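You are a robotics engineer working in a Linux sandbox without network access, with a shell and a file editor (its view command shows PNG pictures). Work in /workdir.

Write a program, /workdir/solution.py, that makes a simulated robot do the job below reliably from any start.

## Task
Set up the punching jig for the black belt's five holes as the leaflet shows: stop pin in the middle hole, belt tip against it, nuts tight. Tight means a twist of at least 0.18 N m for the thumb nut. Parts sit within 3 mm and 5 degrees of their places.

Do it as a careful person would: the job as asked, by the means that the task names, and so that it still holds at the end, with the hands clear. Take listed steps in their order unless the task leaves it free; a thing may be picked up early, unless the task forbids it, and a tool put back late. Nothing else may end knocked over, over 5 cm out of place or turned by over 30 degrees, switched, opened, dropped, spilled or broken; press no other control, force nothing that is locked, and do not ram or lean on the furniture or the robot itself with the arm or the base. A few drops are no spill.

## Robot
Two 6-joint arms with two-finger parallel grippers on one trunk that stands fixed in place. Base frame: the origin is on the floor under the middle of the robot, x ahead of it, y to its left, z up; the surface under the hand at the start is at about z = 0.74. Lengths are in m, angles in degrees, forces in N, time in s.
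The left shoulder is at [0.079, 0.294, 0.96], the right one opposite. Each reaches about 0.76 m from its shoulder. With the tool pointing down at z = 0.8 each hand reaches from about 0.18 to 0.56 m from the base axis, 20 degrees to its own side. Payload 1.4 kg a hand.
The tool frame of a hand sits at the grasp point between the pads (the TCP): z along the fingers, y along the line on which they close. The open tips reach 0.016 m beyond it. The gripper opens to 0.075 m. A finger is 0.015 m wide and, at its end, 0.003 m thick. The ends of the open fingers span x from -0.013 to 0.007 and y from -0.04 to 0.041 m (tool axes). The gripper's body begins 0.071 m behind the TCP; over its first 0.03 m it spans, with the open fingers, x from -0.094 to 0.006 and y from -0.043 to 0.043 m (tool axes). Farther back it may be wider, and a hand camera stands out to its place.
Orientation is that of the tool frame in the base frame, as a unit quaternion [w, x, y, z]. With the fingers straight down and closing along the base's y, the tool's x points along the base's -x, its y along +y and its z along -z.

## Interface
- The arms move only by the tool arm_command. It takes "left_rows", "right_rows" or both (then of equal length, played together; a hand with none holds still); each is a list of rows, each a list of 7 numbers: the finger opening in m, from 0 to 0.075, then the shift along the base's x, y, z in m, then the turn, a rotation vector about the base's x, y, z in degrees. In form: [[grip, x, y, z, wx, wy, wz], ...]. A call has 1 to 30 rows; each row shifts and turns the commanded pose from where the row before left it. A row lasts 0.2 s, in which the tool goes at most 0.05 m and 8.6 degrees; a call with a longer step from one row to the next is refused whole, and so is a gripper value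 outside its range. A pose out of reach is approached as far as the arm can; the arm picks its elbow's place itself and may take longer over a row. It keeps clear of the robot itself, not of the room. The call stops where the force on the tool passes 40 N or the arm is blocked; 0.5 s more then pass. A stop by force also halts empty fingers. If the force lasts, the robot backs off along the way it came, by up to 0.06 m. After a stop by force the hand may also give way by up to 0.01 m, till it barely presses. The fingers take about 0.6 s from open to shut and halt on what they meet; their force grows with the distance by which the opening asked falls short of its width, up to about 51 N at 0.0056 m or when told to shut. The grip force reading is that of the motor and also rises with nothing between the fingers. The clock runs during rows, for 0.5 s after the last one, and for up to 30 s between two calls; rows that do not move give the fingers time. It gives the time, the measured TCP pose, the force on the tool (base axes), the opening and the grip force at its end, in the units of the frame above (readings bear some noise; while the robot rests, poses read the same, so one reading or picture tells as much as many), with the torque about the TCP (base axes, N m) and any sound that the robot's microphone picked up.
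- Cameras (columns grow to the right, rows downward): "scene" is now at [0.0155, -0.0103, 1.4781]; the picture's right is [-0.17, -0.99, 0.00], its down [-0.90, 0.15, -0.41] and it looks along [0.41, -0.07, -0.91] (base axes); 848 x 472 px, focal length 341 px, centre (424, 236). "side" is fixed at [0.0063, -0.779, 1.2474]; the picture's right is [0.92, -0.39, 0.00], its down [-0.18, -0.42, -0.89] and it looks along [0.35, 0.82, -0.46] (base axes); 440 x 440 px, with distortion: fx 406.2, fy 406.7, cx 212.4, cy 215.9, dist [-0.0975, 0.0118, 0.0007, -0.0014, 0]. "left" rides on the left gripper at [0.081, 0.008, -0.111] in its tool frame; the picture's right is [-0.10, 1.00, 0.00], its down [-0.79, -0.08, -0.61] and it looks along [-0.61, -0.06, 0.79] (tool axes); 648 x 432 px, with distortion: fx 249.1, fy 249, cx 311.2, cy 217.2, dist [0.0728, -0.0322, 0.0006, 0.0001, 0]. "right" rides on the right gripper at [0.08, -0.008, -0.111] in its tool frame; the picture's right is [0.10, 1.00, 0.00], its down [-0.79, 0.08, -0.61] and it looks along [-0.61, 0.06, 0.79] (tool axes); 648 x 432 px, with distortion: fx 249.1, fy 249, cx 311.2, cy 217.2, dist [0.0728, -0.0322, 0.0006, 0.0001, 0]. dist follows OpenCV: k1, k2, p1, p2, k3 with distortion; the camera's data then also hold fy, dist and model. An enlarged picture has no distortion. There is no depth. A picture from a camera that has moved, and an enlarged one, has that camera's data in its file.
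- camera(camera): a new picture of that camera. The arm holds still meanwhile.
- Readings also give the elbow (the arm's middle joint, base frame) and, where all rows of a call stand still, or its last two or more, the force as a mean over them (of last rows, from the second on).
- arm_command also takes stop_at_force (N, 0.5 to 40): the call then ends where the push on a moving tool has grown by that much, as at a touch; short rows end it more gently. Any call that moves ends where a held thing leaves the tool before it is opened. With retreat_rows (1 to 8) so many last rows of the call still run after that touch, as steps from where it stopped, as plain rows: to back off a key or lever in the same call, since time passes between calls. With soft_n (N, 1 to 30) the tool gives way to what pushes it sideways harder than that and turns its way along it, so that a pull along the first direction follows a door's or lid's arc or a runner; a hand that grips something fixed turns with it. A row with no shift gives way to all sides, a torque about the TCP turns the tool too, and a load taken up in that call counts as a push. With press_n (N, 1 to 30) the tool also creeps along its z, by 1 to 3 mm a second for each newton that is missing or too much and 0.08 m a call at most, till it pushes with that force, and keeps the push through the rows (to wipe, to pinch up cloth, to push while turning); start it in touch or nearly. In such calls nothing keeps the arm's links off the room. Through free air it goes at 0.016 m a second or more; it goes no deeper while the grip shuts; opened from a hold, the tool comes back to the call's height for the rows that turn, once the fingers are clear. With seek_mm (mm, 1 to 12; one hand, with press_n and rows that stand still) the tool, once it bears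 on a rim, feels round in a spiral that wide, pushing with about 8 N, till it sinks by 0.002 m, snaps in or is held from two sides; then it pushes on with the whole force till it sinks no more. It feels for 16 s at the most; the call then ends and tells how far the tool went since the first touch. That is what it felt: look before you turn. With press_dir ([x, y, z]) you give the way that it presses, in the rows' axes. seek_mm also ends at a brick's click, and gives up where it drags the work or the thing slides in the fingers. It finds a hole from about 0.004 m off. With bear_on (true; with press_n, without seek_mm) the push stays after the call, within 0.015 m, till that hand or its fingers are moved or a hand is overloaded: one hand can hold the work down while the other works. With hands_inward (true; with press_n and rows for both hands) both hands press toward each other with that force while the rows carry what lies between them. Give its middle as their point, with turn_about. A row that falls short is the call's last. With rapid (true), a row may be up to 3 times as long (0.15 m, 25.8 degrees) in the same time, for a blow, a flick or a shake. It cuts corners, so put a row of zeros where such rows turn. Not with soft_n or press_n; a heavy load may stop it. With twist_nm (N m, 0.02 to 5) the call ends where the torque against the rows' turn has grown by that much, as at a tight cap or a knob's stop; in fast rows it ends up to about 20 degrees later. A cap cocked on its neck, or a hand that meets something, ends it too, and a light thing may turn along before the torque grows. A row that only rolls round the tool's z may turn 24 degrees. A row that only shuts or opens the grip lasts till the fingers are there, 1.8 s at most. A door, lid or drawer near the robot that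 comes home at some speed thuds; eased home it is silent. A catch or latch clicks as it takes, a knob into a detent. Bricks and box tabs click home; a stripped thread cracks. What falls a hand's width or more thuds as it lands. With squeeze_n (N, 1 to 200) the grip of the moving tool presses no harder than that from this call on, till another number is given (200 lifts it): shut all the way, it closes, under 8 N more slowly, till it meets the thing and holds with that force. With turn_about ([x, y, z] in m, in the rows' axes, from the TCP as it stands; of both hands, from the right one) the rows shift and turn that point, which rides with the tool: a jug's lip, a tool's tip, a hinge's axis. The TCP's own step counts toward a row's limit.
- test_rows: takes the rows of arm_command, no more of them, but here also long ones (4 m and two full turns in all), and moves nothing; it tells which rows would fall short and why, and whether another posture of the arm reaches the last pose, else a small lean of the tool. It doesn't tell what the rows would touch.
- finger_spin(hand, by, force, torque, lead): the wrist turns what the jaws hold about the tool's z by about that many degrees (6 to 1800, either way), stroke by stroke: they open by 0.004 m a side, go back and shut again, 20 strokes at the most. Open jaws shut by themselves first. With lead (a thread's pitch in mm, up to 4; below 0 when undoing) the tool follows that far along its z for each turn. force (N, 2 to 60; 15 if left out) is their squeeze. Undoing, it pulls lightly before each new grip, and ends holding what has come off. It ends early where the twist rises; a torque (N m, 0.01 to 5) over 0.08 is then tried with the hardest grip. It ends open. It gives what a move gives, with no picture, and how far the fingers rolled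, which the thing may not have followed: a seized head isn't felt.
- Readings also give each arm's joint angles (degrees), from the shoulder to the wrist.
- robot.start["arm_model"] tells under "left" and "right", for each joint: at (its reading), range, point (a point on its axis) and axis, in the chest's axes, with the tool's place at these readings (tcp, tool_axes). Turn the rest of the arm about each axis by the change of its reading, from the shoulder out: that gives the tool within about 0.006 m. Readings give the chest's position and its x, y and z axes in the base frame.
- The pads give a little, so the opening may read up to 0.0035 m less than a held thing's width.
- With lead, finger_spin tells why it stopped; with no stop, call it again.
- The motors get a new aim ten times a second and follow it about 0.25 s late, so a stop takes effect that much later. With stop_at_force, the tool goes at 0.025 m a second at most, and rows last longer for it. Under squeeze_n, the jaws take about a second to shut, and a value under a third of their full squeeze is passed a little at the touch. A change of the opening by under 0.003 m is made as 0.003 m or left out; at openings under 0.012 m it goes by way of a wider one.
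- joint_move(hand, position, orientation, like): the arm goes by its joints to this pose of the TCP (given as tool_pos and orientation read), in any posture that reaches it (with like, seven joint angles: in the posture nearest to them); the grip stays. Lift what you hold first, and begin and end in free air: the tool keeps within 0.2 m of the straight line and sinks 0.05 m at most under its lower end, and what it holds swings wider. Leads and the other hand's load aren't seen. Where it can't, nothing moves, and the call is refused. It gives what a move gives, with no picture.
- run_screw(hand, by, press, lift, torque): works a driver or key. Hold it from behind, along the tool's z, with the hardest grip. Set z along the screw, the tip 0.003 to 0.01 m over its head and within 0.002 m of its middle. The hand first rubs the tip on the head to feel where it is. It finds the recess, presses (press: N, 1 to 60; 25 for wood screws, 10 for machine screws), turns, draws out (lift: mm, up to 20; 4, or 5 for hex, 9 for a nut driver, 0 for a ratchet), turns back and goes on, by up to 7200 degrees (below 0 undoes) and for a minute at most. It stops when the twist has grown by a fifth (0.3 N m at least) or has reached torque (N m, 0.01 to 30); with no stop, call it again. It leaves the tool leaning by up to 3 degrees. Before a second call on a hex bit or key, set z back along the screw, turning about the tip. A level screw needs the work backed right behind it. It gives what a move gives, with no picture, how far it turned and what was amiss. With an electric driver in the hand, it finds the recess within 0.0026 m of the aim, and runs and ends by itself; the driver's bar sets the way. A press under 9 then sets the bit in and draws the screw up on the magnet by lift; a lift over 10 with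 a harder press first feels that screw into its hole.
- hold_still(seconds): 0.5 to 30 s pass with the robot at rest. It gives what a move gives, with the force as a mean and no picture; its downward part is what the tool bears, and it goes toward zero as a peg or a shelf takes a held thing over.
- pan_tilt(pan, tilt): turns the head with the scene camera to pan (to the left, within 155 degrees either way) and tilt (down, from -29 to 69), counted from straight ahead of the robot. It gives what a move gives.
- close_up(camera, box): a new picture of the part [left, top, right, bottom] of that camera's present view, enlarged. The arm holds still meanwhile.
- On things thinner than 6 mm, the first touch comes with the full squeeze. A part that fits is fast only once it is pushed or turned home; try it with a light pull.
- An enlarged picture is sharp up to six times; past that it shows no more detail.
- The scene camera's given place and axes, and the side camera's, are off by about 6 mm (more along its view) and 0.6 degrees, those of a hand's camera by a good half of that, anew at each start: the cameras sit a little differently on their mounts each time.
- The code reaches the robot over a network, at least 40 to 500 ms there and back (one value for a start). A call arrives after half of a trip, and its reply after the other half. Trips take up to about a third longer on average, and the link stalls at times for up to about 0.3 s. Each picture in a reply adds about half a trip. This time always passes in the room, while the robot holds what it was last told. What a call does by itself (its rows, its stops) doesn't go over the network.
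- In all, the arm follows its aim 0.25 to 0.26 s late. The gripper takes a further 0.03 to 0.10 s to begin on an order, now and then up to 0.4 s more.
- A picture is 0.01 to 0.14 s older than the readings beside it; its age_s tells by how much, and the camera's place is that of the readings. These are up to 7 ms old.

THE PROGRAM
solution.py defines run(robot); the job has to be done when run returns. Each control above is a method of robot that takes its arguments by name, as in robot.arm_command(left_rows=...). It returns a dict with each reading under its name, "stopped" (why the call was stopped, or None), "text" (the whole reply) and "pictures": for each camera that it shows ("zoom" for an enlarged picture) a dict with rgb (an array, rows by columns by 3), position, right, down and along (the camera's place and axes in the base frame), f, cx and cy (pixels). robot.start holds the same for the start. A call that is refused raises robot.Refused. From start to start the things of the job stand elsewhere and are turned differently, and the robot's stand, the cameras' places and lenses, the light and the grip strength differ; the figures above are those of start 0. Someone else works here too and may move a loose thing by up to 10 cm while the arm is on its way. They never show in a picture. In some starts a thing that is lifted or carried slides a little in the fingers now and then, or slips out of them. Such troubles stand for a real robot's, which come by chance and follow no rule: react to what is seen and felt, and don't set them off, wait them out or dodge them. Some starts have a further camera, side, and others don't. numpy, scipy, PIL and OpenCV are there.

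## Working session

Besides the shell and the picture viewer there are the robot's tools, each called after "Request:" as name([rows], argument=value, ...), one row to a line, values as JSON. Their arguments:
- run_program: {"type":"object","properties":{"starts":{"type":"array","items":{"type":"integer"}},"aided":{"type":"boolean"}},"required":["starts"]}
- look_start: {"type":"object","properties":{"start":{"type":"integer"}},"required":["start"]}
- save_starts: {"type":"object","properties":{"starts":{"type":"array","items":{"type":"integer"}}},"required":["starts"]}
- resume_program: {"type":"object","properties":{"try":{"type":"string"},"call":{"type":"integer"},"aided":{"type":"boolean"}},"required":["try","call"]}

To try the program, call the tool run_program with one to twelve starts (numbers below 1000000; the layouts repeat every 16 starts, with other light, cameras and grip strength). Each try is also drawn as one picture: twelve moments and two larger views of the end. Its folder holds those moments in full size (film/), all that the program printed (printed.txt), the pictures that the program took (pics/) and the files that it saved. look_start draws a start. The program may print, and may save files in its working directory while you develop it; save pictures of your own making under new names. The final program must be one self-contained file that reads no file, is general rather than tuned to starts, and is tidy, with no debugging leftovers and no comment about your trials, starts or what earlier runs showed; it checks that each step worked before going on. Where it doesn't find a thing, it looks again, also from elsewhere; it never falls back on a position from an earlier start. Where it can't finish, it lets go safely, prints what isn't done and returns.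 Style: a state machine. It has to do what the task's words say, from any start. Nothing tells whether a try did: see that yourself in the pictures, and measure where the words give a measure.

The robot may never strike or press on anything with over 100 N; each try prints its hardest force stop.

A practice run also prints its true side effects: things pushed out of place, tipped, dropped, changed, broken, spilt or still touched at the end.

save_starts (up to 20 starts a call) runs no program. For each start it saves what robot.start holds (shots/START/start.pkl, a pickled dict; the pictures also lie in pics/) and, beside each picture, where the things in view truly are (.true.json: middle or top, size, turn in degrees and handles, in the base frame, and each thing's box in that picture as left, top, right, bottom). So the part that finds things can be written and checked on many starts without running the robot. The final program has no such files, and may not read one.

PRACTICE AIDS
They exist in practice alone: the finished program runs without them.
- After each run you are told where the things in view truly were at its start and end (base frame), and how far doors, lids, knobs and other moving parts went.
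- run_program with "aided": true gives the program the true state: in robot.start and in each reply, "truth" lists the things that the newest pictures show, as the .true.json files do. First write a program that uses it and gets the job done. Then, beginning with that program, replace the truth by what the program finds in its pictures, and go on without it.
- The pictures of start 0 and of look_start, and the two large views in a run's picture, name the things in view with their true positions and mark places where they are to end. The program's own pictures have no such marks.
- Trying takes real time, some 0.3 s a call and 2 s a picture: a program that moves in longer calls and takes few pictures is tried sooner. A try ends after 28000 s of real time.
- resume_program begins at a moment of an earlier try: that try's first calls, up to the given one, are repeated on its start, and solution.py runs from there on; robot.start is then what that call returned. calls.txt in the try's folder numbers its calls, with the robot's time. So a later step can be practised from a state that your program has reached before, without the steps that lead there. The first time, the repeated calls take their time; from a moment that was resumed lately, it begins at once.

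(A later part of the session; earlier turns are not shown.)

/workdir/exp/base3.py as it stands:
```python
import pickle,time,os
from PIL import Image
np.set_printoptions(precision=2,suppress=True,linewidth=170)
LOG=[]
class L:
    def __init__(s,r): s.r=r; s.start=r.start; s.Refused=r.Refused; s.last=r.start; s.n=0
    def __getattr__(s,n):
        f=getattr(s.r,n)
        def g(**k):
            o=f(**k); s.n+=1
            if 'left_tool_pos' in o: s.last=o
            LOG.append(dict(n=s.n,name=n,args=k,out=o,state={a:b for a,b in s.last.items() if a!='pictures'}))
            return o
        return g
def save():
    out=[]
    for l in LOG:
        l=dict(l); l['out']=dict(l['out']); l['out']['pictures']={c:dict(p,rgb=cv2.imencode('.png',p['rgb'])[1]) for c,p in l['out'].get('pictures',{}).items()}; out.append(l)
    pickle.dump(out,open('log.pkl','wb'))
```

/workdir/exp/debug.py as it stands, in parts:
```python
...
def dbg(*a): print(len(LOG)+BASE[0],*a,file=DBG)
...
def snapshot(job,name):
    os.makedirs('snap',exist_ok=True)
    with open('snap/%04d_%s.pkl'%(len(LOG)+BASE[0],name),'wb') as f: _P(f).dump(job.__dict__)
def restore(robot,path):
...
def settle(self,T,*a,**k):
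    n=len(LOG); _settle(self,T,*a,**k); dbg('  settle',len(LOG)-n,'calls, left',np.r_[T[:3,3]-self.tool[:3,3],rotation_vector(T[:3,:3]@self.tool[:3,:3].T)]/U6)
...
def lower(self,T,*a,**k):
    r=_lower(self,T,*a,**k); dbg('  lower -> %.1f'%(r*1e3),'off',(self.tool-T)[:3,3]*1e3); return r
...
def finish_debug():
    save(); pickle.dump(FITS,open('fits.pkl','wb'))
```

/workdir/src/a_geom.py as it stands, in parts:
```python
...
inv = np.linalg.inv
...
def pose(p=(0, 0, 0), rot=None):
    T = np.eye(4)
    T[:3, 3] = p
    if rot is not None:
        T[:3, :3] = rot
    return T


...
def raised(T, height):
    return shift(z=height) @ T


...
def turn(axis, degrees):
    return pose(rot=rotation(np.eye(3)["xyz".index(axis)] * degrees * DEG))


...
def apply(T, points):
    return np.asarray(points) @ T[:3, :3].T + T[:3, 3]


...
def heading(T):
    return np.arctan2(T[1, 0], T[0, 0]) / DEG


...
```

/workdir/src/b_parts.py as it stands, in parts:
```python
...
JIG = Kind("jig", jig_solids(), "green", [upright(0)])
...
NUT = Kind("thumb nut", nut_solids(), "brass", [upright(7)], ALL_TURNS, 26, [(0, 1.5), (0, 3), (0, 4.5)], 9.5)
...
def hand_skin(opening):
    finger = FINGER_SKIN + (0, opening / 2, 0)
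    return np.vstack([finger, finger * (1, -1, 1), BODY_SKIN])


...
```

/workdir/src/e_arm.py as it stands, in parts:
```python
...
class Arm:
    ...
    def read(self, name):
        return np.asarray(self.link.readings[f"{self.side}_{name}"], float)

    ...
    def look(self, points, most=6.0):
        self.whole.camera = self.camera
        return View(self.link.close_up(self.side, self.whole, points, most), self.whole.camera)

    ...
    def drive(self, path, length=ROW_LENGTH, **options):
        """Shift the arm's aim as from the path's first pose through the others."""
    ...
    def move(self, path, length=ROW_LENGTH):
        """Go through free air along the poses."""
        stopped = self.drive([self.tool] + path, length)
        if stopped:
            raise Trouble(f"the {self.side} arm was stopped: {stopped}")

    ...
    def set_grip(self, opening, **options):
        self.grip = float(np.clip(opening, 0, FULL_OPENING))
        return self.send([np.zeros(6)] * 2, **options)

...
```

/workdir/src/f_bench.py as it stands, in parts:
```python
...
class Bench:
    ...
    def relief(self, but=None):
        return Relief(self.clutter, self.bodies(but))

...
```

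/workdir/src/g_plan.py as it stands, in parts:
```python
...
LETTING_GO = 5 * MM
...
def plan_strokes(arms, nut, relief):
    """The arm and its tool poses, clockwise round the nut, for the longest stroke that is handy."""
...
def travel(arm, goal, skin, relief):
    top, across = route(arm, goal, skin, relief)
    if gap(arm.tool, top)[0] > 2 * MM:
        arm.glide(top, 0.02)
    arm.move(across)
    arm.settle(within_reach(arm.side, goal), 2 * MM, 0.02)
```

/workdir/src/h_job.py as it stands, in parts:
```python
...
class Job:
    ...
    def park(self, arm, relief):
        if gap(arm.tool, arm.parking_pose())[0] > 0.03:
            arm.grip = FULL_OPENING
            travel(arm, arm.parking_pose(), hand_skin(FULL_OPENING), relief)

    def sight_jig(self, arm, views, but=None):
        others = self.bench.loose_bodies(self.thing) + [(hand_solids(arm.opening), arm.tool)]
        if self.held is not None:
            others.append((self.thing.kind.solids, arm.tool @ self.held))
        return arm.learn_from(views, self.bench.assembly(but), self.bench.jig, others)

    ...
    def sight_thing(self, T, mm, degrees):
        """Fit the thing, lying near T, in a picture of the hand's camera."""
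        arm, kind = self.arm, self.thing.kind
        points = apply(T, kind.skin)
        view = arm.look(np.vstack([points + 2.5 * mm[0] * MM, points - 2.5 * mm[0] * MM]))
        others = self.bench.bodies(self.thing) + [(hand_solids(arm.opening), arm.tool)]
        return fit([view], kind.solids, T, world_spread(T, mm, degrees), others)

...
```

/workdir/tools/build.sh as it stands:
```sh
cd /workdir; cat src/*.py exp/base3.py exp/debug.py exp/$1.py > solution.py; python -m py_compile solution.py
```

```bash
cd /workdir; cut -c1-150 runs/012_start0/debug.txt; ls runs/012_start0/snap; tail -3 runs/012_start0/calls.txt; head -2 runs/012_start0/calls.txt
```

```text
293 == plan guide t=375
293    plan right tilt -0 pinch [0.  0.  1.5] open 0.04 final True [-26.  18. 143.  19.  -0. -49.] [ 38.  57.  59.  64.  -0. -98.]
293 == approach thumb nut t=375
295   settle 1 calls, left [ 0.21  0.09 -0.69  0.29  0.19  0.17]
296   fit 1 H nut q0.74 268 [-1.87 -5.11 -0.27 -0.42 -0.13 -0.01]
298   settle 2 calls, left [ 0.11 -0.01  0.39 -0.22 -0.11  0.17]
299   fit 2 H nut q0.72 266 [ 0.48 -0.34  0.24 -0.47 -0.05  0.  ]
301   settle 2 calls, left [ 0.14 -0.31  0.07  0.18  0.01 -0.16]
301 == grasp thumb nut t=387
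302     step [ 0.06 -0.13 -5.  ] short [-0.55  0.7  -0.94] F [-0.2  0.8  0.6]
303     step [-0.19  0.21 -5.  ] short [ 0.17 -0.59 -0.02] F [-1.2  0.   0.9]
304     step [-0.04 -0.11 -5.  ] short [-0.22  0.24  0.76] F [ 1.9 -0.3 -0.3]
305     step [-0.11  0.03 -1.5 ] short [ 0.35 -0.45 -0.57] F [-0.2  0.2  0.9]
306     step [ 0.08 -0.16 -1.5 ] short [-0.07  0.55  0.51] F [ 0.8 -0.3 -1.1]
306   lower -> -1.3 off [-0.04 -0.3  -1.31]
309   fit 3 H nut q0.73 160 [ 0.15 -0.34  0.16 -0.48  0.    0.  ]
309 == carry thumb nut t=395
311   settle 0 calls, left [ 0.2   1.13 -1.07  0.12  0.42 -0.23]
311 == align thumb nut t=401
313   fit 4 H jig q0.82 1491 [-0.44  0.65 -0.66 -0.11 -0.14  0.01]
313   fit 5 H nut q0.82 254 [ 0.37 -0.49 -0.8  -0.58 -0.3  -0.  ]
317   settle 4 calls, left [-0.72 -0.17  0.64  0.06 -0.1   0.2 ]
319   fit 6 H jig q0.82 1358 [ 0.72  0.37  0.35 -0.   -0.04 -0.08]
319   fit 7 H nut q0.84 251 [-0.04  0.04  0.07  0.02  0.07 -0.  ]
319 == insert thumb nut t=407
320     step [-0.01  0.04 -2.09] short [-0.42 -0.3  -1.49] F [0.5 1.7 0.1]
321     step [-0.17 -0.09 -1.5 ] short [ 1.28  0.67 -0.08] F [-0.7  0.5 -0.6]
322     step [ 0.41  0.21 -1.5 ] short [ 0.49 -0.6  -0.96] F [1.6 0.3 0.1]
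323     step [ 0.44 -0.11 -1.5 ] short [-0.25 -0.34  0.11] F [-1.2 -1.3 -0.3]
324     step [ 0.   0.  -1.5] short [-0.79  0.87  0.74] F [ 0.7 -0.3 -2. ]
325     step [ 0.   0.  -1.5] short [ 0.47 -0.22 -1.16] F [4.1 1.9 3.4]
326     step [ 0.   0.  -1.5] short [-0.3   0.18 -0.9 ] F [-0.7 -1.3  2.9]
327     step [ 0.   0.  -1.5] short [-0.1   0.18 -1.2 ] F [1.8 0.5 5.8]
328     step [0.   0.   2.45] short [-0.1  -0.01  1.95] F [-2.1 -2.6  1.9]
328   lower -> 4.9 off [ 0.4  -0.48  5.44]
328 == screw thumb nut t=417
328     start nut [ 0.42 -0.49  5.44] yaw 120.1 F [-2.1 -2.6  1.9] T [-0.06  0.03 -0.03] w 0.0244 None 
331   fit 8 H jig q0.77 882 [ 0.15  0.21 -0.09  0.06 -0.05  0.01]
332   fit 9 H nut q0.76 269 [ 0.66 -1.23  0.35 -0.62 -0.45 -0.  ]
332 nut at [ 0.79 -1.21  5.67] [-0.01  0.01  1.  ]
332 strokes left 26 [-30.68  44.71  81.35  53.94  -0.   102.68] [-39.43  55.55  61.37  63.08  -0.   -38.57]
0293_plan.pkl
0311_align.pkl
0319_insert.pkl
0328_screw.pkl
0332_nutfree.pkl
330 419.6 s arm_command
331 419.7 s close_up
332 420.2 s close_up
1 4.3 s arm_command
2 9.9 s arm_command
```

```bash
cd /workdir && cat > exp/t3.py <<'EOF'
def run(robot):
  try:
    j=restore(L(robot),'/workdir/runs/012_start0/snap/0332_nutfree.pkl'); nut=j.transfer.target; j.held=None
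    arm,ring=plan_strokes(j.arms,nut,j.relief)
    j.park(j.arm,j.bench.relief()); j.transfer=j.transfer._replace(arm=arm)
    def rep(tag,T,s=None):
        dbg('   ',tag,'off',(arm.tool-T)[:3,3]*1e3,'dyaw %.1f'%((heading(arm.tool)-heading(T)+180)%360-180),'F',arm.read('ft_force'),'T',arm.read('torque'),'w',arm.opening,arm.read('gripper_force'),s,{k:v for k,v in j.link.readings.items() if 'sound' in k or 'hear' in k})
    h=0.007; W=NUT.width+2*LETTING_GO
    arm.grip=W; travel(arm,raised(ring[0],0.035),hand_skin(W),j.relief)
    j.sight_jig(arm,[arm.look(apply(j.bench.jig,JIG.skin))]); arm.settle(raised(ring[0],0.025)); arm.lower(raised(ring[0],h))
    for k in range(16):
        f=j.sight_thing(raised(nut,h),(1,1,1.5),(1,1,1)); dbg('STROKE',k,'nut at',(f.pose-nut)[:3,3]*1e3); h=max(f.pose[2,3]-nut[2,3],0)
        arm.settle(raised(ring[0],h)); arm.set_grip(0,squeeze_n=15); rep('shut',raised(ring[0],h))
        stop=None
        for i in range(0,25,5):
            stop=arm.drive([raised(T,h-0.0004*n/25) for n,T in list(enumerate(ring))[i:i+6]],twist_nm=0.15); rep('turn %d'%i,raised(ring[i+5],h),stop)
            if stop: break
        if stop:
            print(j.link.readings['text'][:600]); snapshot(j,'tight'); return
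        arm.set_grip(W); arm.move([raised(T,h) for T in ring[::-1]])
  finally: finish_debug()
EOF
sh tools/build.sh t3
```

```text
(no output)
```

Request:
resume_program(try="012_start0", call=332)

```text
start 0: the program ran to its end; ended at 746 s after 167 calls; force stops 0; side effects: pj nut1 is still touched; picture: runs/013_start0/film.png
truly, at the start (base frame, m): punching pad middle [0.464, 0.278, 0.745], turned 129.0 degrees; stop pin middle [0.425, -0.262, 0.754], turned 14.0 degrees; pointed belt blank middle [0.243, -0.081, 0.77], turned -108.0 degrees; punch guide middle [0.267, 0.252, 0.754], turned -64.0 degrees; drive punch middle [0.47, -0.233, 0.782], turned -90.0 degrees; drive punch middle [0.47, -0.269, 0.782], turned -90.0 degrees; drive punch middle [0.47, -0.305, 0.782], turned -90.0 degrees; drive punch middle [0.47, -0.341, 0.782], turned -90.0 degrees; drive punch middle [0.47, -0.377, 0.782], turned -90.0 degrees; striking bar middle [0.493, 0.168, 0.749], turned 179.0 degrees; thumb nut middle [0.329, -0.185, 0.747], turned -115.0 degrees; thumb nut middle [0.264, -0.359, 0.747], turned -118.0 degrees; leather washer middle [0.36, 0.433, 0.745], turned -90.0 degrees; leather washer middle [0.285, 0.433, 0.745], turned -90.0 degrees; brass pommel middle [0.435, 0.433, 0.749], turned -90.0 degrees; leather washer middle [0.36, 0.497, 0.745], turned -90.0 degrees
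truly, at the end (base frame, m): punching pad middle [0.395, -0.02, 0.755], turned 90.0 degrees; stop pin middle [0.395, 0.094, 0.765], turned -136.0 degrees; pointed belt blank middle [0.395, -0.04, 0.79], turned -90.0 degrees; punch guide middle [0.395, -0.019, 0.778], turned -90.0 degrees; drive punch middle [0.47, -0.233, 0.782], turned -90.0 degrees; drive punch middle [0.47, -0.269, 0.782], turned -90.0 degrees; drive punch middle [0.47, -0.305, 0.782], turned -90.0 degrees; drive punch middle [0.47, -0.341, 0.782], turned -90.0 degrees; drive punch middle [0.47, -0.377, 0.782], turned -90.0 degrees; striking bar middle [0.493, 0.168, 0.749], turned 179.0 degrees; thumb nut middle [0.329, -0.185, 0.747], turned -115.0 degrees; thumb nut middle [0.426, 0.04, 0.799], turned -116.0 degrees; punching leaflet middle [0.635, -0.105, 0.873], turned -98.0 degrees; brass buckle prong middle [0.282, -0.554, 0.751], turned to -0.0 degrees (shut 0.0, open 75.0); brass buckle middle [0.287, -0.598, 0.744], turned -84.0 degrees; belt keeper middle [0.405, -0.57, 0.747], turned -75.0 degrees
truly, parts that move: brass buckle prong turns from 0 (shut) to 75 (open) degrees: -0 at the start, -0 to -0 on the way, -0 at the end
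clock: 745.9
left_tool_pos: [0.4237, 0.0381, 0.8133]
left_orientation: [-0.007, 0.192, 0.981, -0.009]
left_ft_force: [0.5, 0.1, 0.2]
left_torque: [-0.08, 0.02, 0.01]
left_grip_width: 0.0251
left_gripper_force: 15.9
left_joint angles: [34.2, 58.2, 0.0, 56.0, 66.1, 88.8, 12.1]
left_elbow: [0.2619, 0.1629, 1.099]
right_tool_pos: [0.1386, -0.5579, 0.9794]
right_orientation: [0.035, 0.505, 0.862, -0.011]
right_ft_force: [0.0, -0.7, 0.1]
right_torque: [0.01, -0.01, 0.03]
right_grip_width: 0.075
right_gripper_force: 0.1
right_joint angles: [-72.3, 5.3, 0.0, 98.6, 72.2, 88.2, -11.4]
right_elbow: [0.07
```

```bash
cd /workdir; grep -v "step\|settle" runs/013_start0/debug.txt | cut -c1-170 | head -130
```

```text
341   fit 1 H jig q0.76 720 [-1.59 -0.39 -1.37 -0.13 -0.05 -0.17]
349   lower -> -0.5 off [-0.17  0.22 -0.49]
350   fit 2 H nut q0.68 243 [ 0.78  0.36 -0.13 -0.07  0.8   0.  ]
350 STROKE 0 nut at [0.78 0.36 6.87]
351     shut off [ 0.11 -0.19 -0.86] dyaw 0.1 F [-0.6  0.6  0.7] T [-0.02  0.11  0.02] w 0.0252 14.0 None {}
352     turn 0 off [-0.33 -0.33 -1.57] dyaw 0.6 F [-2.   1.7  0.3] T [ 0.01 -0.04  0.01] w 0.0252 13.8 None {}
353     turn 5 off [-1.14 -0.74 -1.81] dyaw 0.4 F [-5.1  4.8 -0.3] T [-0.09 -0.01  0.08] w 0.0251 13.7 None {}
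354     turn 10 off [-0.93 -0.3  -1.56] dyaw 0.3 F [-2.6  2.9  0.3] T [-0.04 -0.05  0.02] w 0.0251 13.1 None {}
355     turn 15 off [-0.42 -0.29 -1.49] dyaw 0.4 F [ 4.3 -3.   1.9] T [-0.01  0.07  0.06] w 0.0251 13.3 None {}
356     turn 20 off [-0.37 -0.19 -1.57] dyaw 0.4 F [ 2.7 -2.3  2. ] T [ 0.04 -0.04  0.03] w 0.0251 13.3 None {}
359   fit 3 H nut q0.72 238 [ 0.62  0.68 -0.3  -0.67  0.82 -0.  ]
359 STROKE 1 nut at [0.62 0.68 6.57]
361     shut off [ 0.38 -0.4   0.4 ] dyaw -0.1 F [0.7 0.4 0.8] T [ 0.07  0.1  -0.02] w 0.0251 14.6 None {}
362     turn 0 off [-0.88 -0.53  0.21] dyaw 0.4 F [-2.4  2.1  0.6] T [0.   0.   0.03] w 0.0251 14.2 None {}
363     turn 5 off [-1.14 -0.08  0.41] dyaw 0.4 F [ 4.7 -3.1  0.4] T [0.   0.01 0.04] w 0.0249 13.1 None {}
364     turn 10 off [-1.43  0.35 -0.15] dyaw 0.4 F [-6.5  4.4  0. ] T [-0.05 -0.05 -0.01] w 0.0249 13.4 None {}
365     turn 15 off [-1.29  0.43  0.19] dyaw 0.2 F [ 1.2 -1.2  2.7] T [-0.11 -0.02  0.01] w 0.0249 12.9 None {}
366     turn 20 off [-0.24  0.89  0.71] dyaw 0.6 F [ 4.2 -4.5  0.8] T [ 0.07 -0.06  0.03] w 0.0249 12.3 None {}
369   fit 4 H nut q0.70 238 [ 0.15  0.43 -0.88 -0.77  0.67 -0.  ]
369 STROKE 2 nut at [0.15 0.43 5.68]
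370     shut off [ 0.18 -0.03  0.38] dyaw -0.5 F [0.7 0.1 0. ] T [-0.01  0.    0.  ] w 0.0248 14.7 None {}
371     turn 0 off [-0.61  0.06  0.09] dyaw 0.1 F [-3.1  1.4  0.1] T [0.06 0.1  0.03] w 0.0248 15.3 None {}
372     turn 5 off [-0.66  0.32 -0.31] dyaw 0.1 F [-2.5  1.4 -0.3] T [0.1  0.02 0.03] w 0.0248 15.2 None {}
373     turn 10 off [-1.05  0.35 -0.37] dyaw 0.3 F [-6.8  3.5  0.2] T [-0.06 -0.03  0.06] w 0.0248 14.7 None {}
374     turn 15 off [-0.53  0.37  0.56] dyaw -0.0 F [ 5.8 -3.6  1.1] T [0.08 0.02 0.07] w 0.0248 15.1 None {}
375     turn 20 off [-0.36  0.14  0.49] dyaw 0.2 F [ 4.7 -4.4  1.3] T [0.05 0.07 0.07] w 0.0248 15.1 None {}
378   fit 5 H nut q0.71 239 [ 0.66  0.82 -0.99 -0.5  -0.26 -0.  ]
378 STROKE 3 nut at [0.66 0.82 4.7 ]
381     shut off [ 0.1  -0.08  0.29] dyaw 0.1 F [0.  0.2 0.1] T [-0.02 -0.04  0.  ] w 0.0248 12.0 None {}
382     turn 0 off [-0.47 -0.11 -0.01] dyaw 0.6 F [-0.3  0.3  0.5] T [0.06 0.04 0.06] w 0.0248 12.9 None {}
383     turn 5 off [-0.65  0.14  0.01] dyaw 0.5 F [-3.1  2.   0.2] T [0.08 0.11 0.03] w 0.0248 12.7 None {}
384     turn 10 off [-0.54  0.46 -0.16] dyaw 0.7 F [-4.3  2.9  0. ] T [ 0.   -0.05  0.01] w 0.0248 12.5 None {}
385     turn 15 off [-0.81  0.05 -0.15] dyaw 0.4 F [-0.6  1.1 -0.1] T [-0.07  0.02  0.01] w 0.0248 12.6 None {}
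386     turn 20 off [-0.45  0.11  0.09] dyaw 0.6 F [-2.2  1.5  0.1] T [-0.01 -0.09  0.  ] w 0.0248 12.4 None {}
389   fit 6 H nut q0.69 238 [ 0.73  0.97 -0.26 -0.41  0.44 -0.  ]
389 STROKE 4 nut at [0.73 0.97 4.43]
391     shut off [0.39 0.2  1.33] dyaw -0.1 F [ 0.4 -0.4  0.2] T [0.01 0.01 0.04] w 0.0248 14.2 None {}
392     turn 0 off [-1.01 -0.64  0.85] dyaw 0.1 F [-2.6  2.1 -0.2] T [-0.07  0.03  0.05] w 0.0248 14.5 None {}
393     turn 5 off [-1.23  0.02  0.54] dyaw 0.5 F [-1.3  0.9 -0.6] T [-0.03  0.04  0.1 ] w 0.0248 14.6 None {}
394     turn 10 off [-1.34  0.05  0.48] dyaw 0.4 F [-4.   2.9  0.4] T [-0.05  0.03  0.04] w 0.0248 14.6 None {}
395     turn 15 off [-1.1   0.04  0.61] dyaw 0.2 F [-2.8  1.4 -0.1] T [-0.08  0.04  0.04] w 0.0248 14.3 None {}
396     turn 20 off [-0.75  0.41  0.65] dyaw 0.3 F [-6.   4.4 -0.2] T [-0.03 -0.14  0.07] w 0.0248 14.6 None {}
399   fit 7 H nut q0.68 237 [ 0.84  1.07 -0.9  -0.28  0.28  0.  ]
399 STROKE 5 nut at [0.84 1.07 3.53]
401     shut off [ 0.2   0.02 -0.53] dyaw 0.1 F [ 0.6 -1.   0.8] T [-0.03  0.02  0.01] w 0.0248 14.0 None {}
402     turn 0 off [ 0.02  0.28 -0.86] dyaw 0.4 F [-1.1  1.6  1. ] T [0.02 0.04 0.06] w 0.0248 14.4 None {}
403     turn 5 off [-0.94  0.03 -1.25] dyaw 0.5 F [-6.5  4.1  0.2] T [-0.14 -0.08  0.04] w 0.0248 14.3 None {}
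404     turn 10 off [-0.67  0.27 -0.91] dyaw 0.3 F [-4.2  2.6 -0.3] T [-0.02 -0.02  0.05] w 0.0248 14.3 None {}
405     turn 15 off [-0.72 -0.15 -0.9 ] dyaw 0.5 F [ 1.9 -0.2  0.3] T [-0.07  0.1   0.03] w 0.0248 13.9 None {}
406     turn 20 off [-0.48  0.24 -0.87] dyaw 0.5 F [ 3.3 -1.4  0.6] T [0.08 0.08 0.03] w 0.0248 14.0 None {}
409   fit 8 H nut q0.74 237 [ 0.48  0.36  0.64 -0.83  0.7   0.  ]
409 STROKE 6 nut at [0.48 0.36 4.17]
411     shut off [-0.    0.12  0.02] dyaw 0.2 F [-0.5  0.8 -0.1] T [0.01 0.05 0.02] w 0.0248 14.2 None {}
412     turn 0 off [-0.58 -0.13 -0.5 ] dyaw 0.4 F [-1.9  1.6  0.5] T [0.09 0.04 0.02] w 0.0248 13.9 None {}
413     turn 5 off [-0.74 -0.07 -0.59] dyaw 0.5 F [-1.7  2.9  0. ] T [-0.03  0.02  0.01] w 0.0248 14.7 None {}
414     turn 10 off [-0.63  0.25 -0.56] dyaw 0.9 F [-3.2  1.8 -0.5] T [-0.03  0.03  0.03] w 0.0248 14.1 None {}
415     turn 15 off [-0.62 -0.16 -0.74] dyaw 0.6 F [ 0.3 -0.2 -0.4] T [0.01 0.08 0.02] w 0.0248 14.3 None {}
416     turn 20 off [-0.16  0.02 -0.7 ] dyaw 0.6 F [-2.3  2.1 -0.8] T [-0.04 -0.12 -0.04] w 0.0248 14.5 None {}
419   fit 9 H nut q0.69 236 [ 0.49  0.36 -1.11 -0.61  0.73  0.  ]
419 STROKE 7 nut at [0.49 0.36 3.06]
421     shut off [ 0.09 -0.1   0.71] dyaw -0.1 F [-0.2 -0.5  0.8] T [-0.03  0.    0.04] w 0.0248 14.2 None {}
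422     turn 0 off [-0.48  0.17  0.01] dyaw 0.4 F [-3.7  2.7 -1.1] T [-0.06 -0.12  0.05] w 0.0248 15.2 None {}
423     turn 5 off [-0.74  0.13  0.13] dyaw 0.5 F [-2.8  2.   0. ] T [0.07 0.   0.01] w 0.0248 14.4 None {}
424     turn 10 off [-0.93  0.15  0.26] dyaw 0.7 F [-3.8  3.1  0.3] T [-0.04  0.02  0.04] w 0.0248 14.9 None {}
425     turn 15 off [-1.11  0.13  0.09] dyaw 0.7 F [ 3.8 -2.3 -0.2] T [ 0.04 -0.01  0.05] w 0.0248 14.4 None {}
426     turn 20 off [-0.57  0.25  0.02] dyaw 0.2 F [-5.9  4.1 -0.5] T [-0.03 -0.01  0.01] w 0.0248 14.3 None {}
429   fit 10 H nut q0.69 237 [ 0.46  0.39  0.02 -1.05  0.26  0.  ]
429 STROKE 8 nut at [0.46 0.39 3.07]
431     shut off [ 0.09 -0.3  -0.08] dyaw -0.1 F [ 2.7 -2.2  0.3] T [0.08 0.03 0.02] w 0.0248 14.3 None {}
432     turn 0 off [-0.59 -0.04 -0.34] dyaw 0.2 F [-3.4  1.5  0. ] T [-0.08 -0.03  0.03] w 0.0248 14.3 None {}
433     turn 5 off [-0.74  0.13 -0.4 ] dyaw 0.4 F [ 4.7 -2.8  2.3] T [0.17 0.03 0.04] w 0.0248 14.2 None {}
434     turn 10 off [-1.43  0.15 -0.75] dyaw 0.7 F [-2.8  2.5 -1. ] T [-0.07  0.03  0.05] w 0.0248 14.2 None {}
435     turn 15 off [-1.    0.23 -0.53] dyaw 0.6 F [ 2.9 -1.5  0. ] T [-0.03  0.04  0.03] w 0.0248 14.2 None {}
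436     turn 20 off [-0.55  0.52 -0.39] dyaw 0.3 F [-2.7  1.2 -0.1] T [-0.04 -0.13  0.05] w 0.0248 14.2 None {}
439   fit 11 H nut q0.69 241 [-0.03 -0.   -1.   -0.46  0.62 -0.  ]
439 STROKE 9 nut at [-0.03 -0.    2.08]
442     shut off [0.01 0.   0.28] dyaw 0.0 F [ 0.5  0.1 -0.1] T [ 0.   -0.05 -0.01] w 0.0248 14.0 None {}
443     turn 0 off [-0.16 -0.01 -0.02] dyaw 0.7 F [ 3.5 -1.9  1.1] T [-0.05 -0.03  0.02] w 0.0248 14.7 None {}
444     turn 5 off [-0.92 -0.16 -0.59] dyaw 0.7 F [-3.5  2.1  0.1] T [-0.03 -0.05  0.04] w 0.0248 14.3 None {}
445     turn 10 off [-0.85 -0.04 -0.36] dyaw 0.5 F [ 2.6 -0.7  1.1] T [-0.03  0.05  0.05] w 0.0248 14.5 None {}
446     turn 15 off [-0.91  0.04  0.17] dyaw 0.6 F [ 3.  -2.3  0.4] T [ 0.01 -0.11  0.01] w 0.0248 14.3 None {}
447     turn 20 off [-0.57  0.02 -0.11] dyaw 0.6 F [ 0.5 -0.2  0. ] T [-0.04 -0.02  0.07] w 0.0248 14.4 None {}
450   fit 12 H nut q0.71 239 [ 0.37  0.27 -0.23 -0.97  0.75 -0.  ]
450 STROKE 10 nut at [0.37 0.27 1.85]
452     shut off [-0.1  -0.19 -0.27] dyaw 0.0 F [-1.9  0.7  0.2] T [-0.06 -0.02  0.  ] w 0.0248 14.3 None {}
453     turn 0 off [-0.28 -0.12 -0.29] dyaw 0.4 F [-3.1  1.5 -0.6] T [-0.06 -0.01  0.07] w 0.0248 14.0 None {}
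454     turn 5 off [-0.94 -0.07 -0.57] dyaw 0.4 F [-3.9  2.3 -0.5] T [-0.08 -0.01  0.05] w 0.0248 14.2 None {}
455     turn 10 off [-0.85  0.16 -0.93] dyaw 0.5 F [-6.6  3.8 -1.2] T [-0.05 -0.05  0.03] w 0.0248 13.9 None {}
456     turn 15 off [-0.62 -0.05 -0.61] dyaw 0.5 F [-3.2  1.4  0.9] T [ 0.   -0.09  0.06] w 0.0248 14.2 None {}
457     turn 20 off [-0.06 -0.28 -0.08] dyaw 0.6 F [ 2.2 -1.7  0.1] T [0.   0.   0.06] w 0.0248 14.3 None {}
460   fit 13 H nut q0.70 236 [ 0.12 -0.13 -0.09 -0.99  0.53 -0.  ]
460 STROKE 11 nut at [ 0.12 -0.13  1.75]
464     shut off [0.01 0.12 0.23] dyaw 0.2 F [0.6 1.7 0.1] T [ 0.02  0.   -0.01] w 0.0248 14.6 None {}
465     turn 0 off [ 0.03 -0.01 -0.18] dyaw 0.6 F [ 2.8 -1.7 -0.1] T [0.11 0.03 0.03] w 0.0248 14.2 None {}
466     turn 5 off [-0.53  0.03 -0.59] dyaw 0.6 F [-6.2  3.9  0.5] T [-0.08 -0.07  0.07] w 0.0248 14.2 None {}
467     turn 10 off [-0.64 -0.15 -0.26] dyaw 0.6 F [-4.4  3.   0.1] T [-0.02  0.    0.  ] w 0.0248 14.1 None {}
468     turn 15 off [-0.8  -0.27 -0.12] dyaw 0.7 F [-4.4  2.7  0.3] T [ 0.03 -0.06  0.03] w 0.0248 14.3 None {}
469     turn 20 off [-0.07 -0.09 -0.3 ] dyaw 0.8 F [-0.8  1.4  0.4] T [-0.03 -0.06  0.01] w 0.0248 14.0 None {}
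472   fit 14 H nut q0.68 238 [ 0.49 -0.07 -0.52 -0.84  0.78 -0.  ]
472 STROKE 12 nut at [ 0.49 -0.07  1.24]
474     shut off [0.39 0.19 0.71] dyaw -0.2 F [-2.1  2.1 -0.1] T [-0.03 -0.07 -0.02] w 0.0249 12.8 None {}
475     turn 0 off [-0.2  -0.04  0.39] dyaw 0.1 F [-2.5  1.6 -0.3] T [0.02 0.04 0.05] w 0.0249 12.4 None {}
476     turn 5 off [-0.95  0.73  0.04] dyaw 0.2 F [-5.8  3.9  0. ] T [-0.03 -0.07  0.08] w 0.0249 12.8 None {}
477     turn 10 off [-1.28 -0.03 -0.01] dyaw 0.0 F [-3.1  2.8 -0.1] T [-0.04  0.03  0.06] w 0.0249 12.7 None {}
478     turn 15 off [-0.71  0.35  0.51] dyaw 0.3 F [ 5.8 -4.6  0.9] T [0.11 0.04 0.07] w 0.0249 12.7 None {}
479     turn 20 off [-0.54  0.52  0.16] dyaw 0.3 F [-5.6  5.5  0.5] T [ 0.   -0.16  0.04] w 0.0249 12.6 None {}
482   fit 15 H nut q0.67 240 [ 0.61  0.78 -1.17 -0.7   0.52  0.  ]
482 STROKE 13 nut at [0.61 0.78 0.06]
486     shut off [-0.1  -0.59 -0.19] dyaw 0.0 F [ 3.2 -1.3  0.2] T [ 0.05 -0.03  0.03] w 0.0248 14.4 None {}
487     turn 0 off [-1.16 -0.62 -0.4 ] dyaw 0.5 F [-0.3  0.1 -0.1] T [0.09 0.05 0.02] w 0.0248 14.1 None {}
488     turn 5 off [-2.25 -0.37 -0.87] dyaw 0.1 F [-4.1  2.5  0.8] T [-0.04 -0.04  0.03] w 0.0248 14.7 None {}
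489     turn 10 off [-2.24  0.26 -0.64] dyaw 0.3 F [-3.3  1.9  0.1] T [-0.02 -0.02  0.06] w 0.0248 13.9 None {}
490     turn 15 off [-1.89  0.84 -0.49] dyaw 0.3 F [ 3.3 -0.6  0.3] T [0.   0.01 0.04] w 0.0248 14.4 None {}
491     turn 20 off [-0.86  0.84 -0.27] dyaw 0.2 F [ 3.  -1.8 -0.8] T [-0.02 -0.01  0.05] w 0.0248 15.0 None {}
494   fit 16 H nut q0.68 239 [-0.01  0.62 -0.6  -0.69  0.91 -0.  ]
494 STROKE 14 nut at [-0.01  0.62 -0.54]
496     shut off [-0.1  -1.19  0.16] dyaw 0.0 F [-1.6  0.4  1.1] T [-0.01  0.02  0.01] w 0.0248 14.1 None {}
497     turn 0 off [-0.98 -0.73  0.28] dyaw 0.3 F [-3.6  1.7 -0.6] T [0.03 0.   0.  ] w 0.0248 14.4 None {}
498     turn 5 off [-1.63  0.23  0.09] dyaw 0.5 F [ 2.3 -0.9  0.2] T [0.01 0.02 0.04] w 0.0248 14.2 None {}
499     turn 10 off [-1.96  0.33  0.02] dyaw 1.5 F [0.5 0.1 0.2] T [-0.08  0.02  0.01] w 0.0251 15.9 stopped in row 6 (left hand): the torque grew by the amount asked; th
```

```bash
cd /workdir && ls runs/013_start0/snap; grep -a "stopped in row" runs/013_start0/debug.txt | cut -c100-400; cat > exp/t3.py <<'EOF'
def run(robot):
  try:
    j=restore(L(robot),'/workdir/runs/013_start0/snap/0499_tight.pkl'); nut=j.transfer.target; arm=j.arm
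    y0=heading(arm.tool); c=pose(nut[:3,3])
    arm.set_grip(0,squeeze_n=200); aim=0
    for k in range(36):
        d=-1.5 if k<16 else -3; aim+=d
        s=arm.drive([arm.tool,c@turn('z',d)@inv(c)@arm.tool])
        t=j.link.readings['text']
        dbg(k,'aim',aim,'is %.1f'%((heading(arm.tool)-y0+180)%360-180),'F',arm.read('ft_force'),'T',arm.read('torque'),arm.opening,arm.read('gripper_force'),s,[l for l in t.split('\n') if not l.startswith(('left','right','clock','chest','head'))])
        if k in (4,8,12,16,24,35): arm.look(apply(nut,NUT.skin))
  finally: finish_debug()
EOF
sh tools/build.sh t3
```

```text
0499_tight.pkl
9 stopped in row 6 (left hand): the torque grew by the amount asked; the commanded pose is now the measured one {}
```

Request:
resume_program(try="013_start0", call=499)

```text
start 0: the program ran to its end; ended at 786 s after 43 calls; force stops 0; side effects: pj nut1 is still touched; picture: runs/014_start0/film.png
truly, at the start (base frame, m): punching pad middle [0.464, 0.278, 0.745], turned 129.0 degrees; stop pin middle [0.425, -0.262, 0.754], turned 14.0 degrees; pointed belt blank middle [0.243, -0.081, 0.77], turned -108.0 degrees; punch guide middle [0.267, 0.252, 0.754], turned -64.0 degrees; drive punch middle [0.47, -0.233, 0.782], turned -90.0 degrees; drive punch middle [0.47, -0.269, 0.782], turned -90.0 degrees; drive punch middle [0.47, -0.305, 0.782], turned -90.0 degrees; drive punch middle [0.47, -0.341, 0.782], turned -90.0 degrees; drive punch middle [0.47, -0.377, 0.782], turned -90.0 degrees; striking bar middle [0.493, 0.168, 0.749], turned 179.0 degrees; thumb nut middle [0.329, -0.185, 0.747], turned -115.0 degrees; thumb nut middle [0.264, -0.359, 0.747], turned -118.0 degrees; leather washer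 middle [0.36, 0.433, 0.745], turned -90.0 degrees; leather washer middle [0.285, 0.433, 0.745], turned -90.0 degrees; brass pommel middle [0.435, 0.433, 0.749], turned -90.0 degrees; leather washer middle [0.36, 0.497, 0.745], turned -90.0 degrees
truly, at the end (base frame, m): punching pad middle [0.395, -0.02, 0.755], turned 90.0 degrees; stop pin middle [0.395, 0.094, 0.765], turned -136.0 degrees; pointed belt blank middle [0.395, -0.04, 0.79], turned -90.0 degrees; punch guide middle [0.395, -0.019, 0.778], turned -90.0 degrees; drive punch middle [0.47, -0.233, 0.782], turned -90.0 degrees; drive punch middle [0.47, -0.269, 0.782], turned -90.0 degrees; drive punch middle [0.47, -0.305, 0.782], turned -90.0 degrees; drive punch middle [0.47, -0.341, 0.782], turned -90.0 degrees; drive punch middle [0.47, -0.377, 0.782], turned -90.0 degrees; striking bar middle [0.493, 0.168, 0.749], turned 179.0 degrees; thumb nut middle [0.329, -0.185, 0.747], turned -115.0 degrees; thumb nut middle [0.426, 0.04, 0.799], turned -136.0 degrees; punching leaflet middle [0.635, -0.105, 0.873], turned -98.0 degrees; brass buckle prong middle [0.282, -0.554, 0.751], turned to -0.0 degrees (shut 0.0, open 75.0); brass buckle middle [0.287, -0.598, 0.744], turned -84.0 degrees; belt keeper middle [0.405, -0.57, 0.747], turned -75.0 degrees
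truly, parts that move: brass buckle prong turns from 0 (shut) to 75 (open) degrees: -0 at the start, -0 to -0 on the way, -0 at the end
```

```bash
cd /workdir; cut -c1-200 runs/014_start0/debug.txt
```

```text
501 0 aim -1.5 is -0.3 F [ 3.  -2.1  0.6] T [0.04 0.02 0.16] 0.0246 48.9 None []
502 1 aim -3.0 is -1.4 F [-1.7  2.  -0.1] T [-0.09  0.06  0.19] 0.0246 48.6 None []
503 2 aim -4.5 is -2.9 F [2.2 0.6 0.4] T [-0.07  0.09  0.2 ] 0.0246 49.3 None []
504 3 aim -6.0 is -4.5 F [ 5.8 -2.9  1.8] T [-0.22  0.22  0.22] 0.0246 48.4 None []
505 4 aim -7.5 is -5.9 F [-1.5  3.6  1.2] T [-0.28  0.1   0.29] 0.0246 48.8 None []
507 5 aim -9.0 is -7.2 F [ 6.3 -1.9  1.1] T [-0.23  0.23  0.28] 0.0246 49.0 None []
508 6 aim -10.5 is -8.2 F [-3.3  3.7 -0.6] T [-0.13  0.03  0.26] 0.0246 48.9 None []
509 7 aim -12.0 is -9.8 F [ 4.9 -1.9  0.3] T [-0.14  0.08  0.32] 0.0246 48.6 None []
510 8 aim -13.5 is -11.2 F [ 4.  -0.5 -0.4] T [-0.23  0.16  0.37] 0.0245 48.7 None []
512 9 aim -15.0 is -12.7 F [ 6.1 -3.4  0.8] T [-0.05  0.15  0.32] 0.0245 48.8 None []
513 10 aim -16.5 is -13.6 F [-2.8  2.4 -0.4] T [-0.08 -0.01  0.39] 0.0245 48.1 None []
514 11 aim -18.0 is -15.2 F [2.8 0.2 0. ] T [-0.28  0.18  0.43] 0.0246 48.6 None []
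515 12 aim -19.5 is -16.3 F [ 1.3 -1.   0. ] T [ 0.02 -0.04  0.44] 0.0246 48.5 None []
517 13 aim -21.0 is -18.1 F [ 4.7 -1.9  0.4] T [ 0.   -0.01  0.47] 0.0246 49.1 None []
518 14 aim -22.5 is -19.4 F [-1.7  3.1 -0.1] T [-0.21  0.09  0.44] 0.0246 49.4 None []
519 15 aim -24.0 is -21.3 F [ 1.  -1.3  0.3] T [0.05 0.05 0.35] 0.0246 49.4 None []
520 16 aim -27.0 is -24.5 F [-2.2  3.   0.1] T [-0.15  0.13  0.42] 0.0248 49.9 None []
522 17 aim -30.0 is -27.8 F [ 3.5 -1.6  2.5] T [-0.09  0.06  0.31] 0.0248 49.6 None []
523 18 aim -33.0 is -30.9 F [ 3.5 -1.8  1.2] T [-0.1   0.04  0.27] 0.0246 49.6 None []
524 19 aim -36.0 is -34.7 F [ 6.9 -4.3  0.1] T [-0.02  0.12  0.2 ] 0.0246 48.6 None []
525 20 aim -39.0 is -37.6 F [-1.5  0.9 -0.3] T [ 0.05 -0.02  0.15] 0.0244 47.1 None []
526 21 aim -42.0 is -40.4 F [-0.9  1.1 -0.1] T [-0.09  0.11  0.2 ] 0.0242 46.9 None []
527 22 aim -45.0 is -42.7 F [ 4.6 -3.7  0.5] T [-0.11  0.13  0.34] 0.0242 46.7 None []
528 23 aim -48.0 is -44.8 F [ 3.  -3.2  0.4] T [-0.08 -0.06  0.4 ] 0.0244 47.1 None []
529 24 aim -51.0 is -47.6 F [ 1.  -0.7  0.4] T [-0.09 -0.07  0.5 ] 0.0244 47.6 None []
531 25 aim -54.0 is -51.0 F [-4.9  4.8  0.1] T [-0.08  0.02  0.54] 0.0246 49.1 None []
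532 26 aim -57.0 is -54.0 F [0.  2.  0.4] T [-0.16  0.22  0.42] 0.0246 48.9 None []
533 27 aim -60.0 is -57.3 F [ 3.6 -1.7 -0.4] T [-0.1  -0.03  0.34] 0.0248 50.3 None []
534 28 aim -63.0 is -60.9 F [-0.5  1.9  0.6] T [-0.03  0.05  0.29] 0.0248 50.0 None []
535 29 aim -66.0 is -64.4 F [-0.9  1.1 -0.1] T [ 0.04 -0.1   0.19] 0.0246 48.8 None []
536 30 aim -69.0 is -67.7 F [ 4.2 -1.4 -0.6] T [-0.05  0.11  0.15] 0.0245 48.4 None []
537 31 aim -72.0 is -70.9 F [-3.7  3.   0.8] T [-0.05  0.04  0.19] 0.0244 47.4 None []
538 32 aim -75.0 is -73.4 F [-3.3  3.   0.3] T [-0.1  -0.15  0.11] 0.0242 46.3 None []
539 33 aim -78.0 is -75.7 F [ 4.1 -3.3 -0.2] T [-0.01  0.34  0.37] 0.0244 46.7 None []
540 34 aim -81.0 is -77.9 F [ 1.5 -1.9 -0.6] T [-0.1  -0.07  0.43] 0.0244 47.0 None []
541 35 aim -84.0 is -81.2 F [ 4.7 -1.9  0.2] T [-0.09  0.06  0.45] 0.0246 48.4 None []
```

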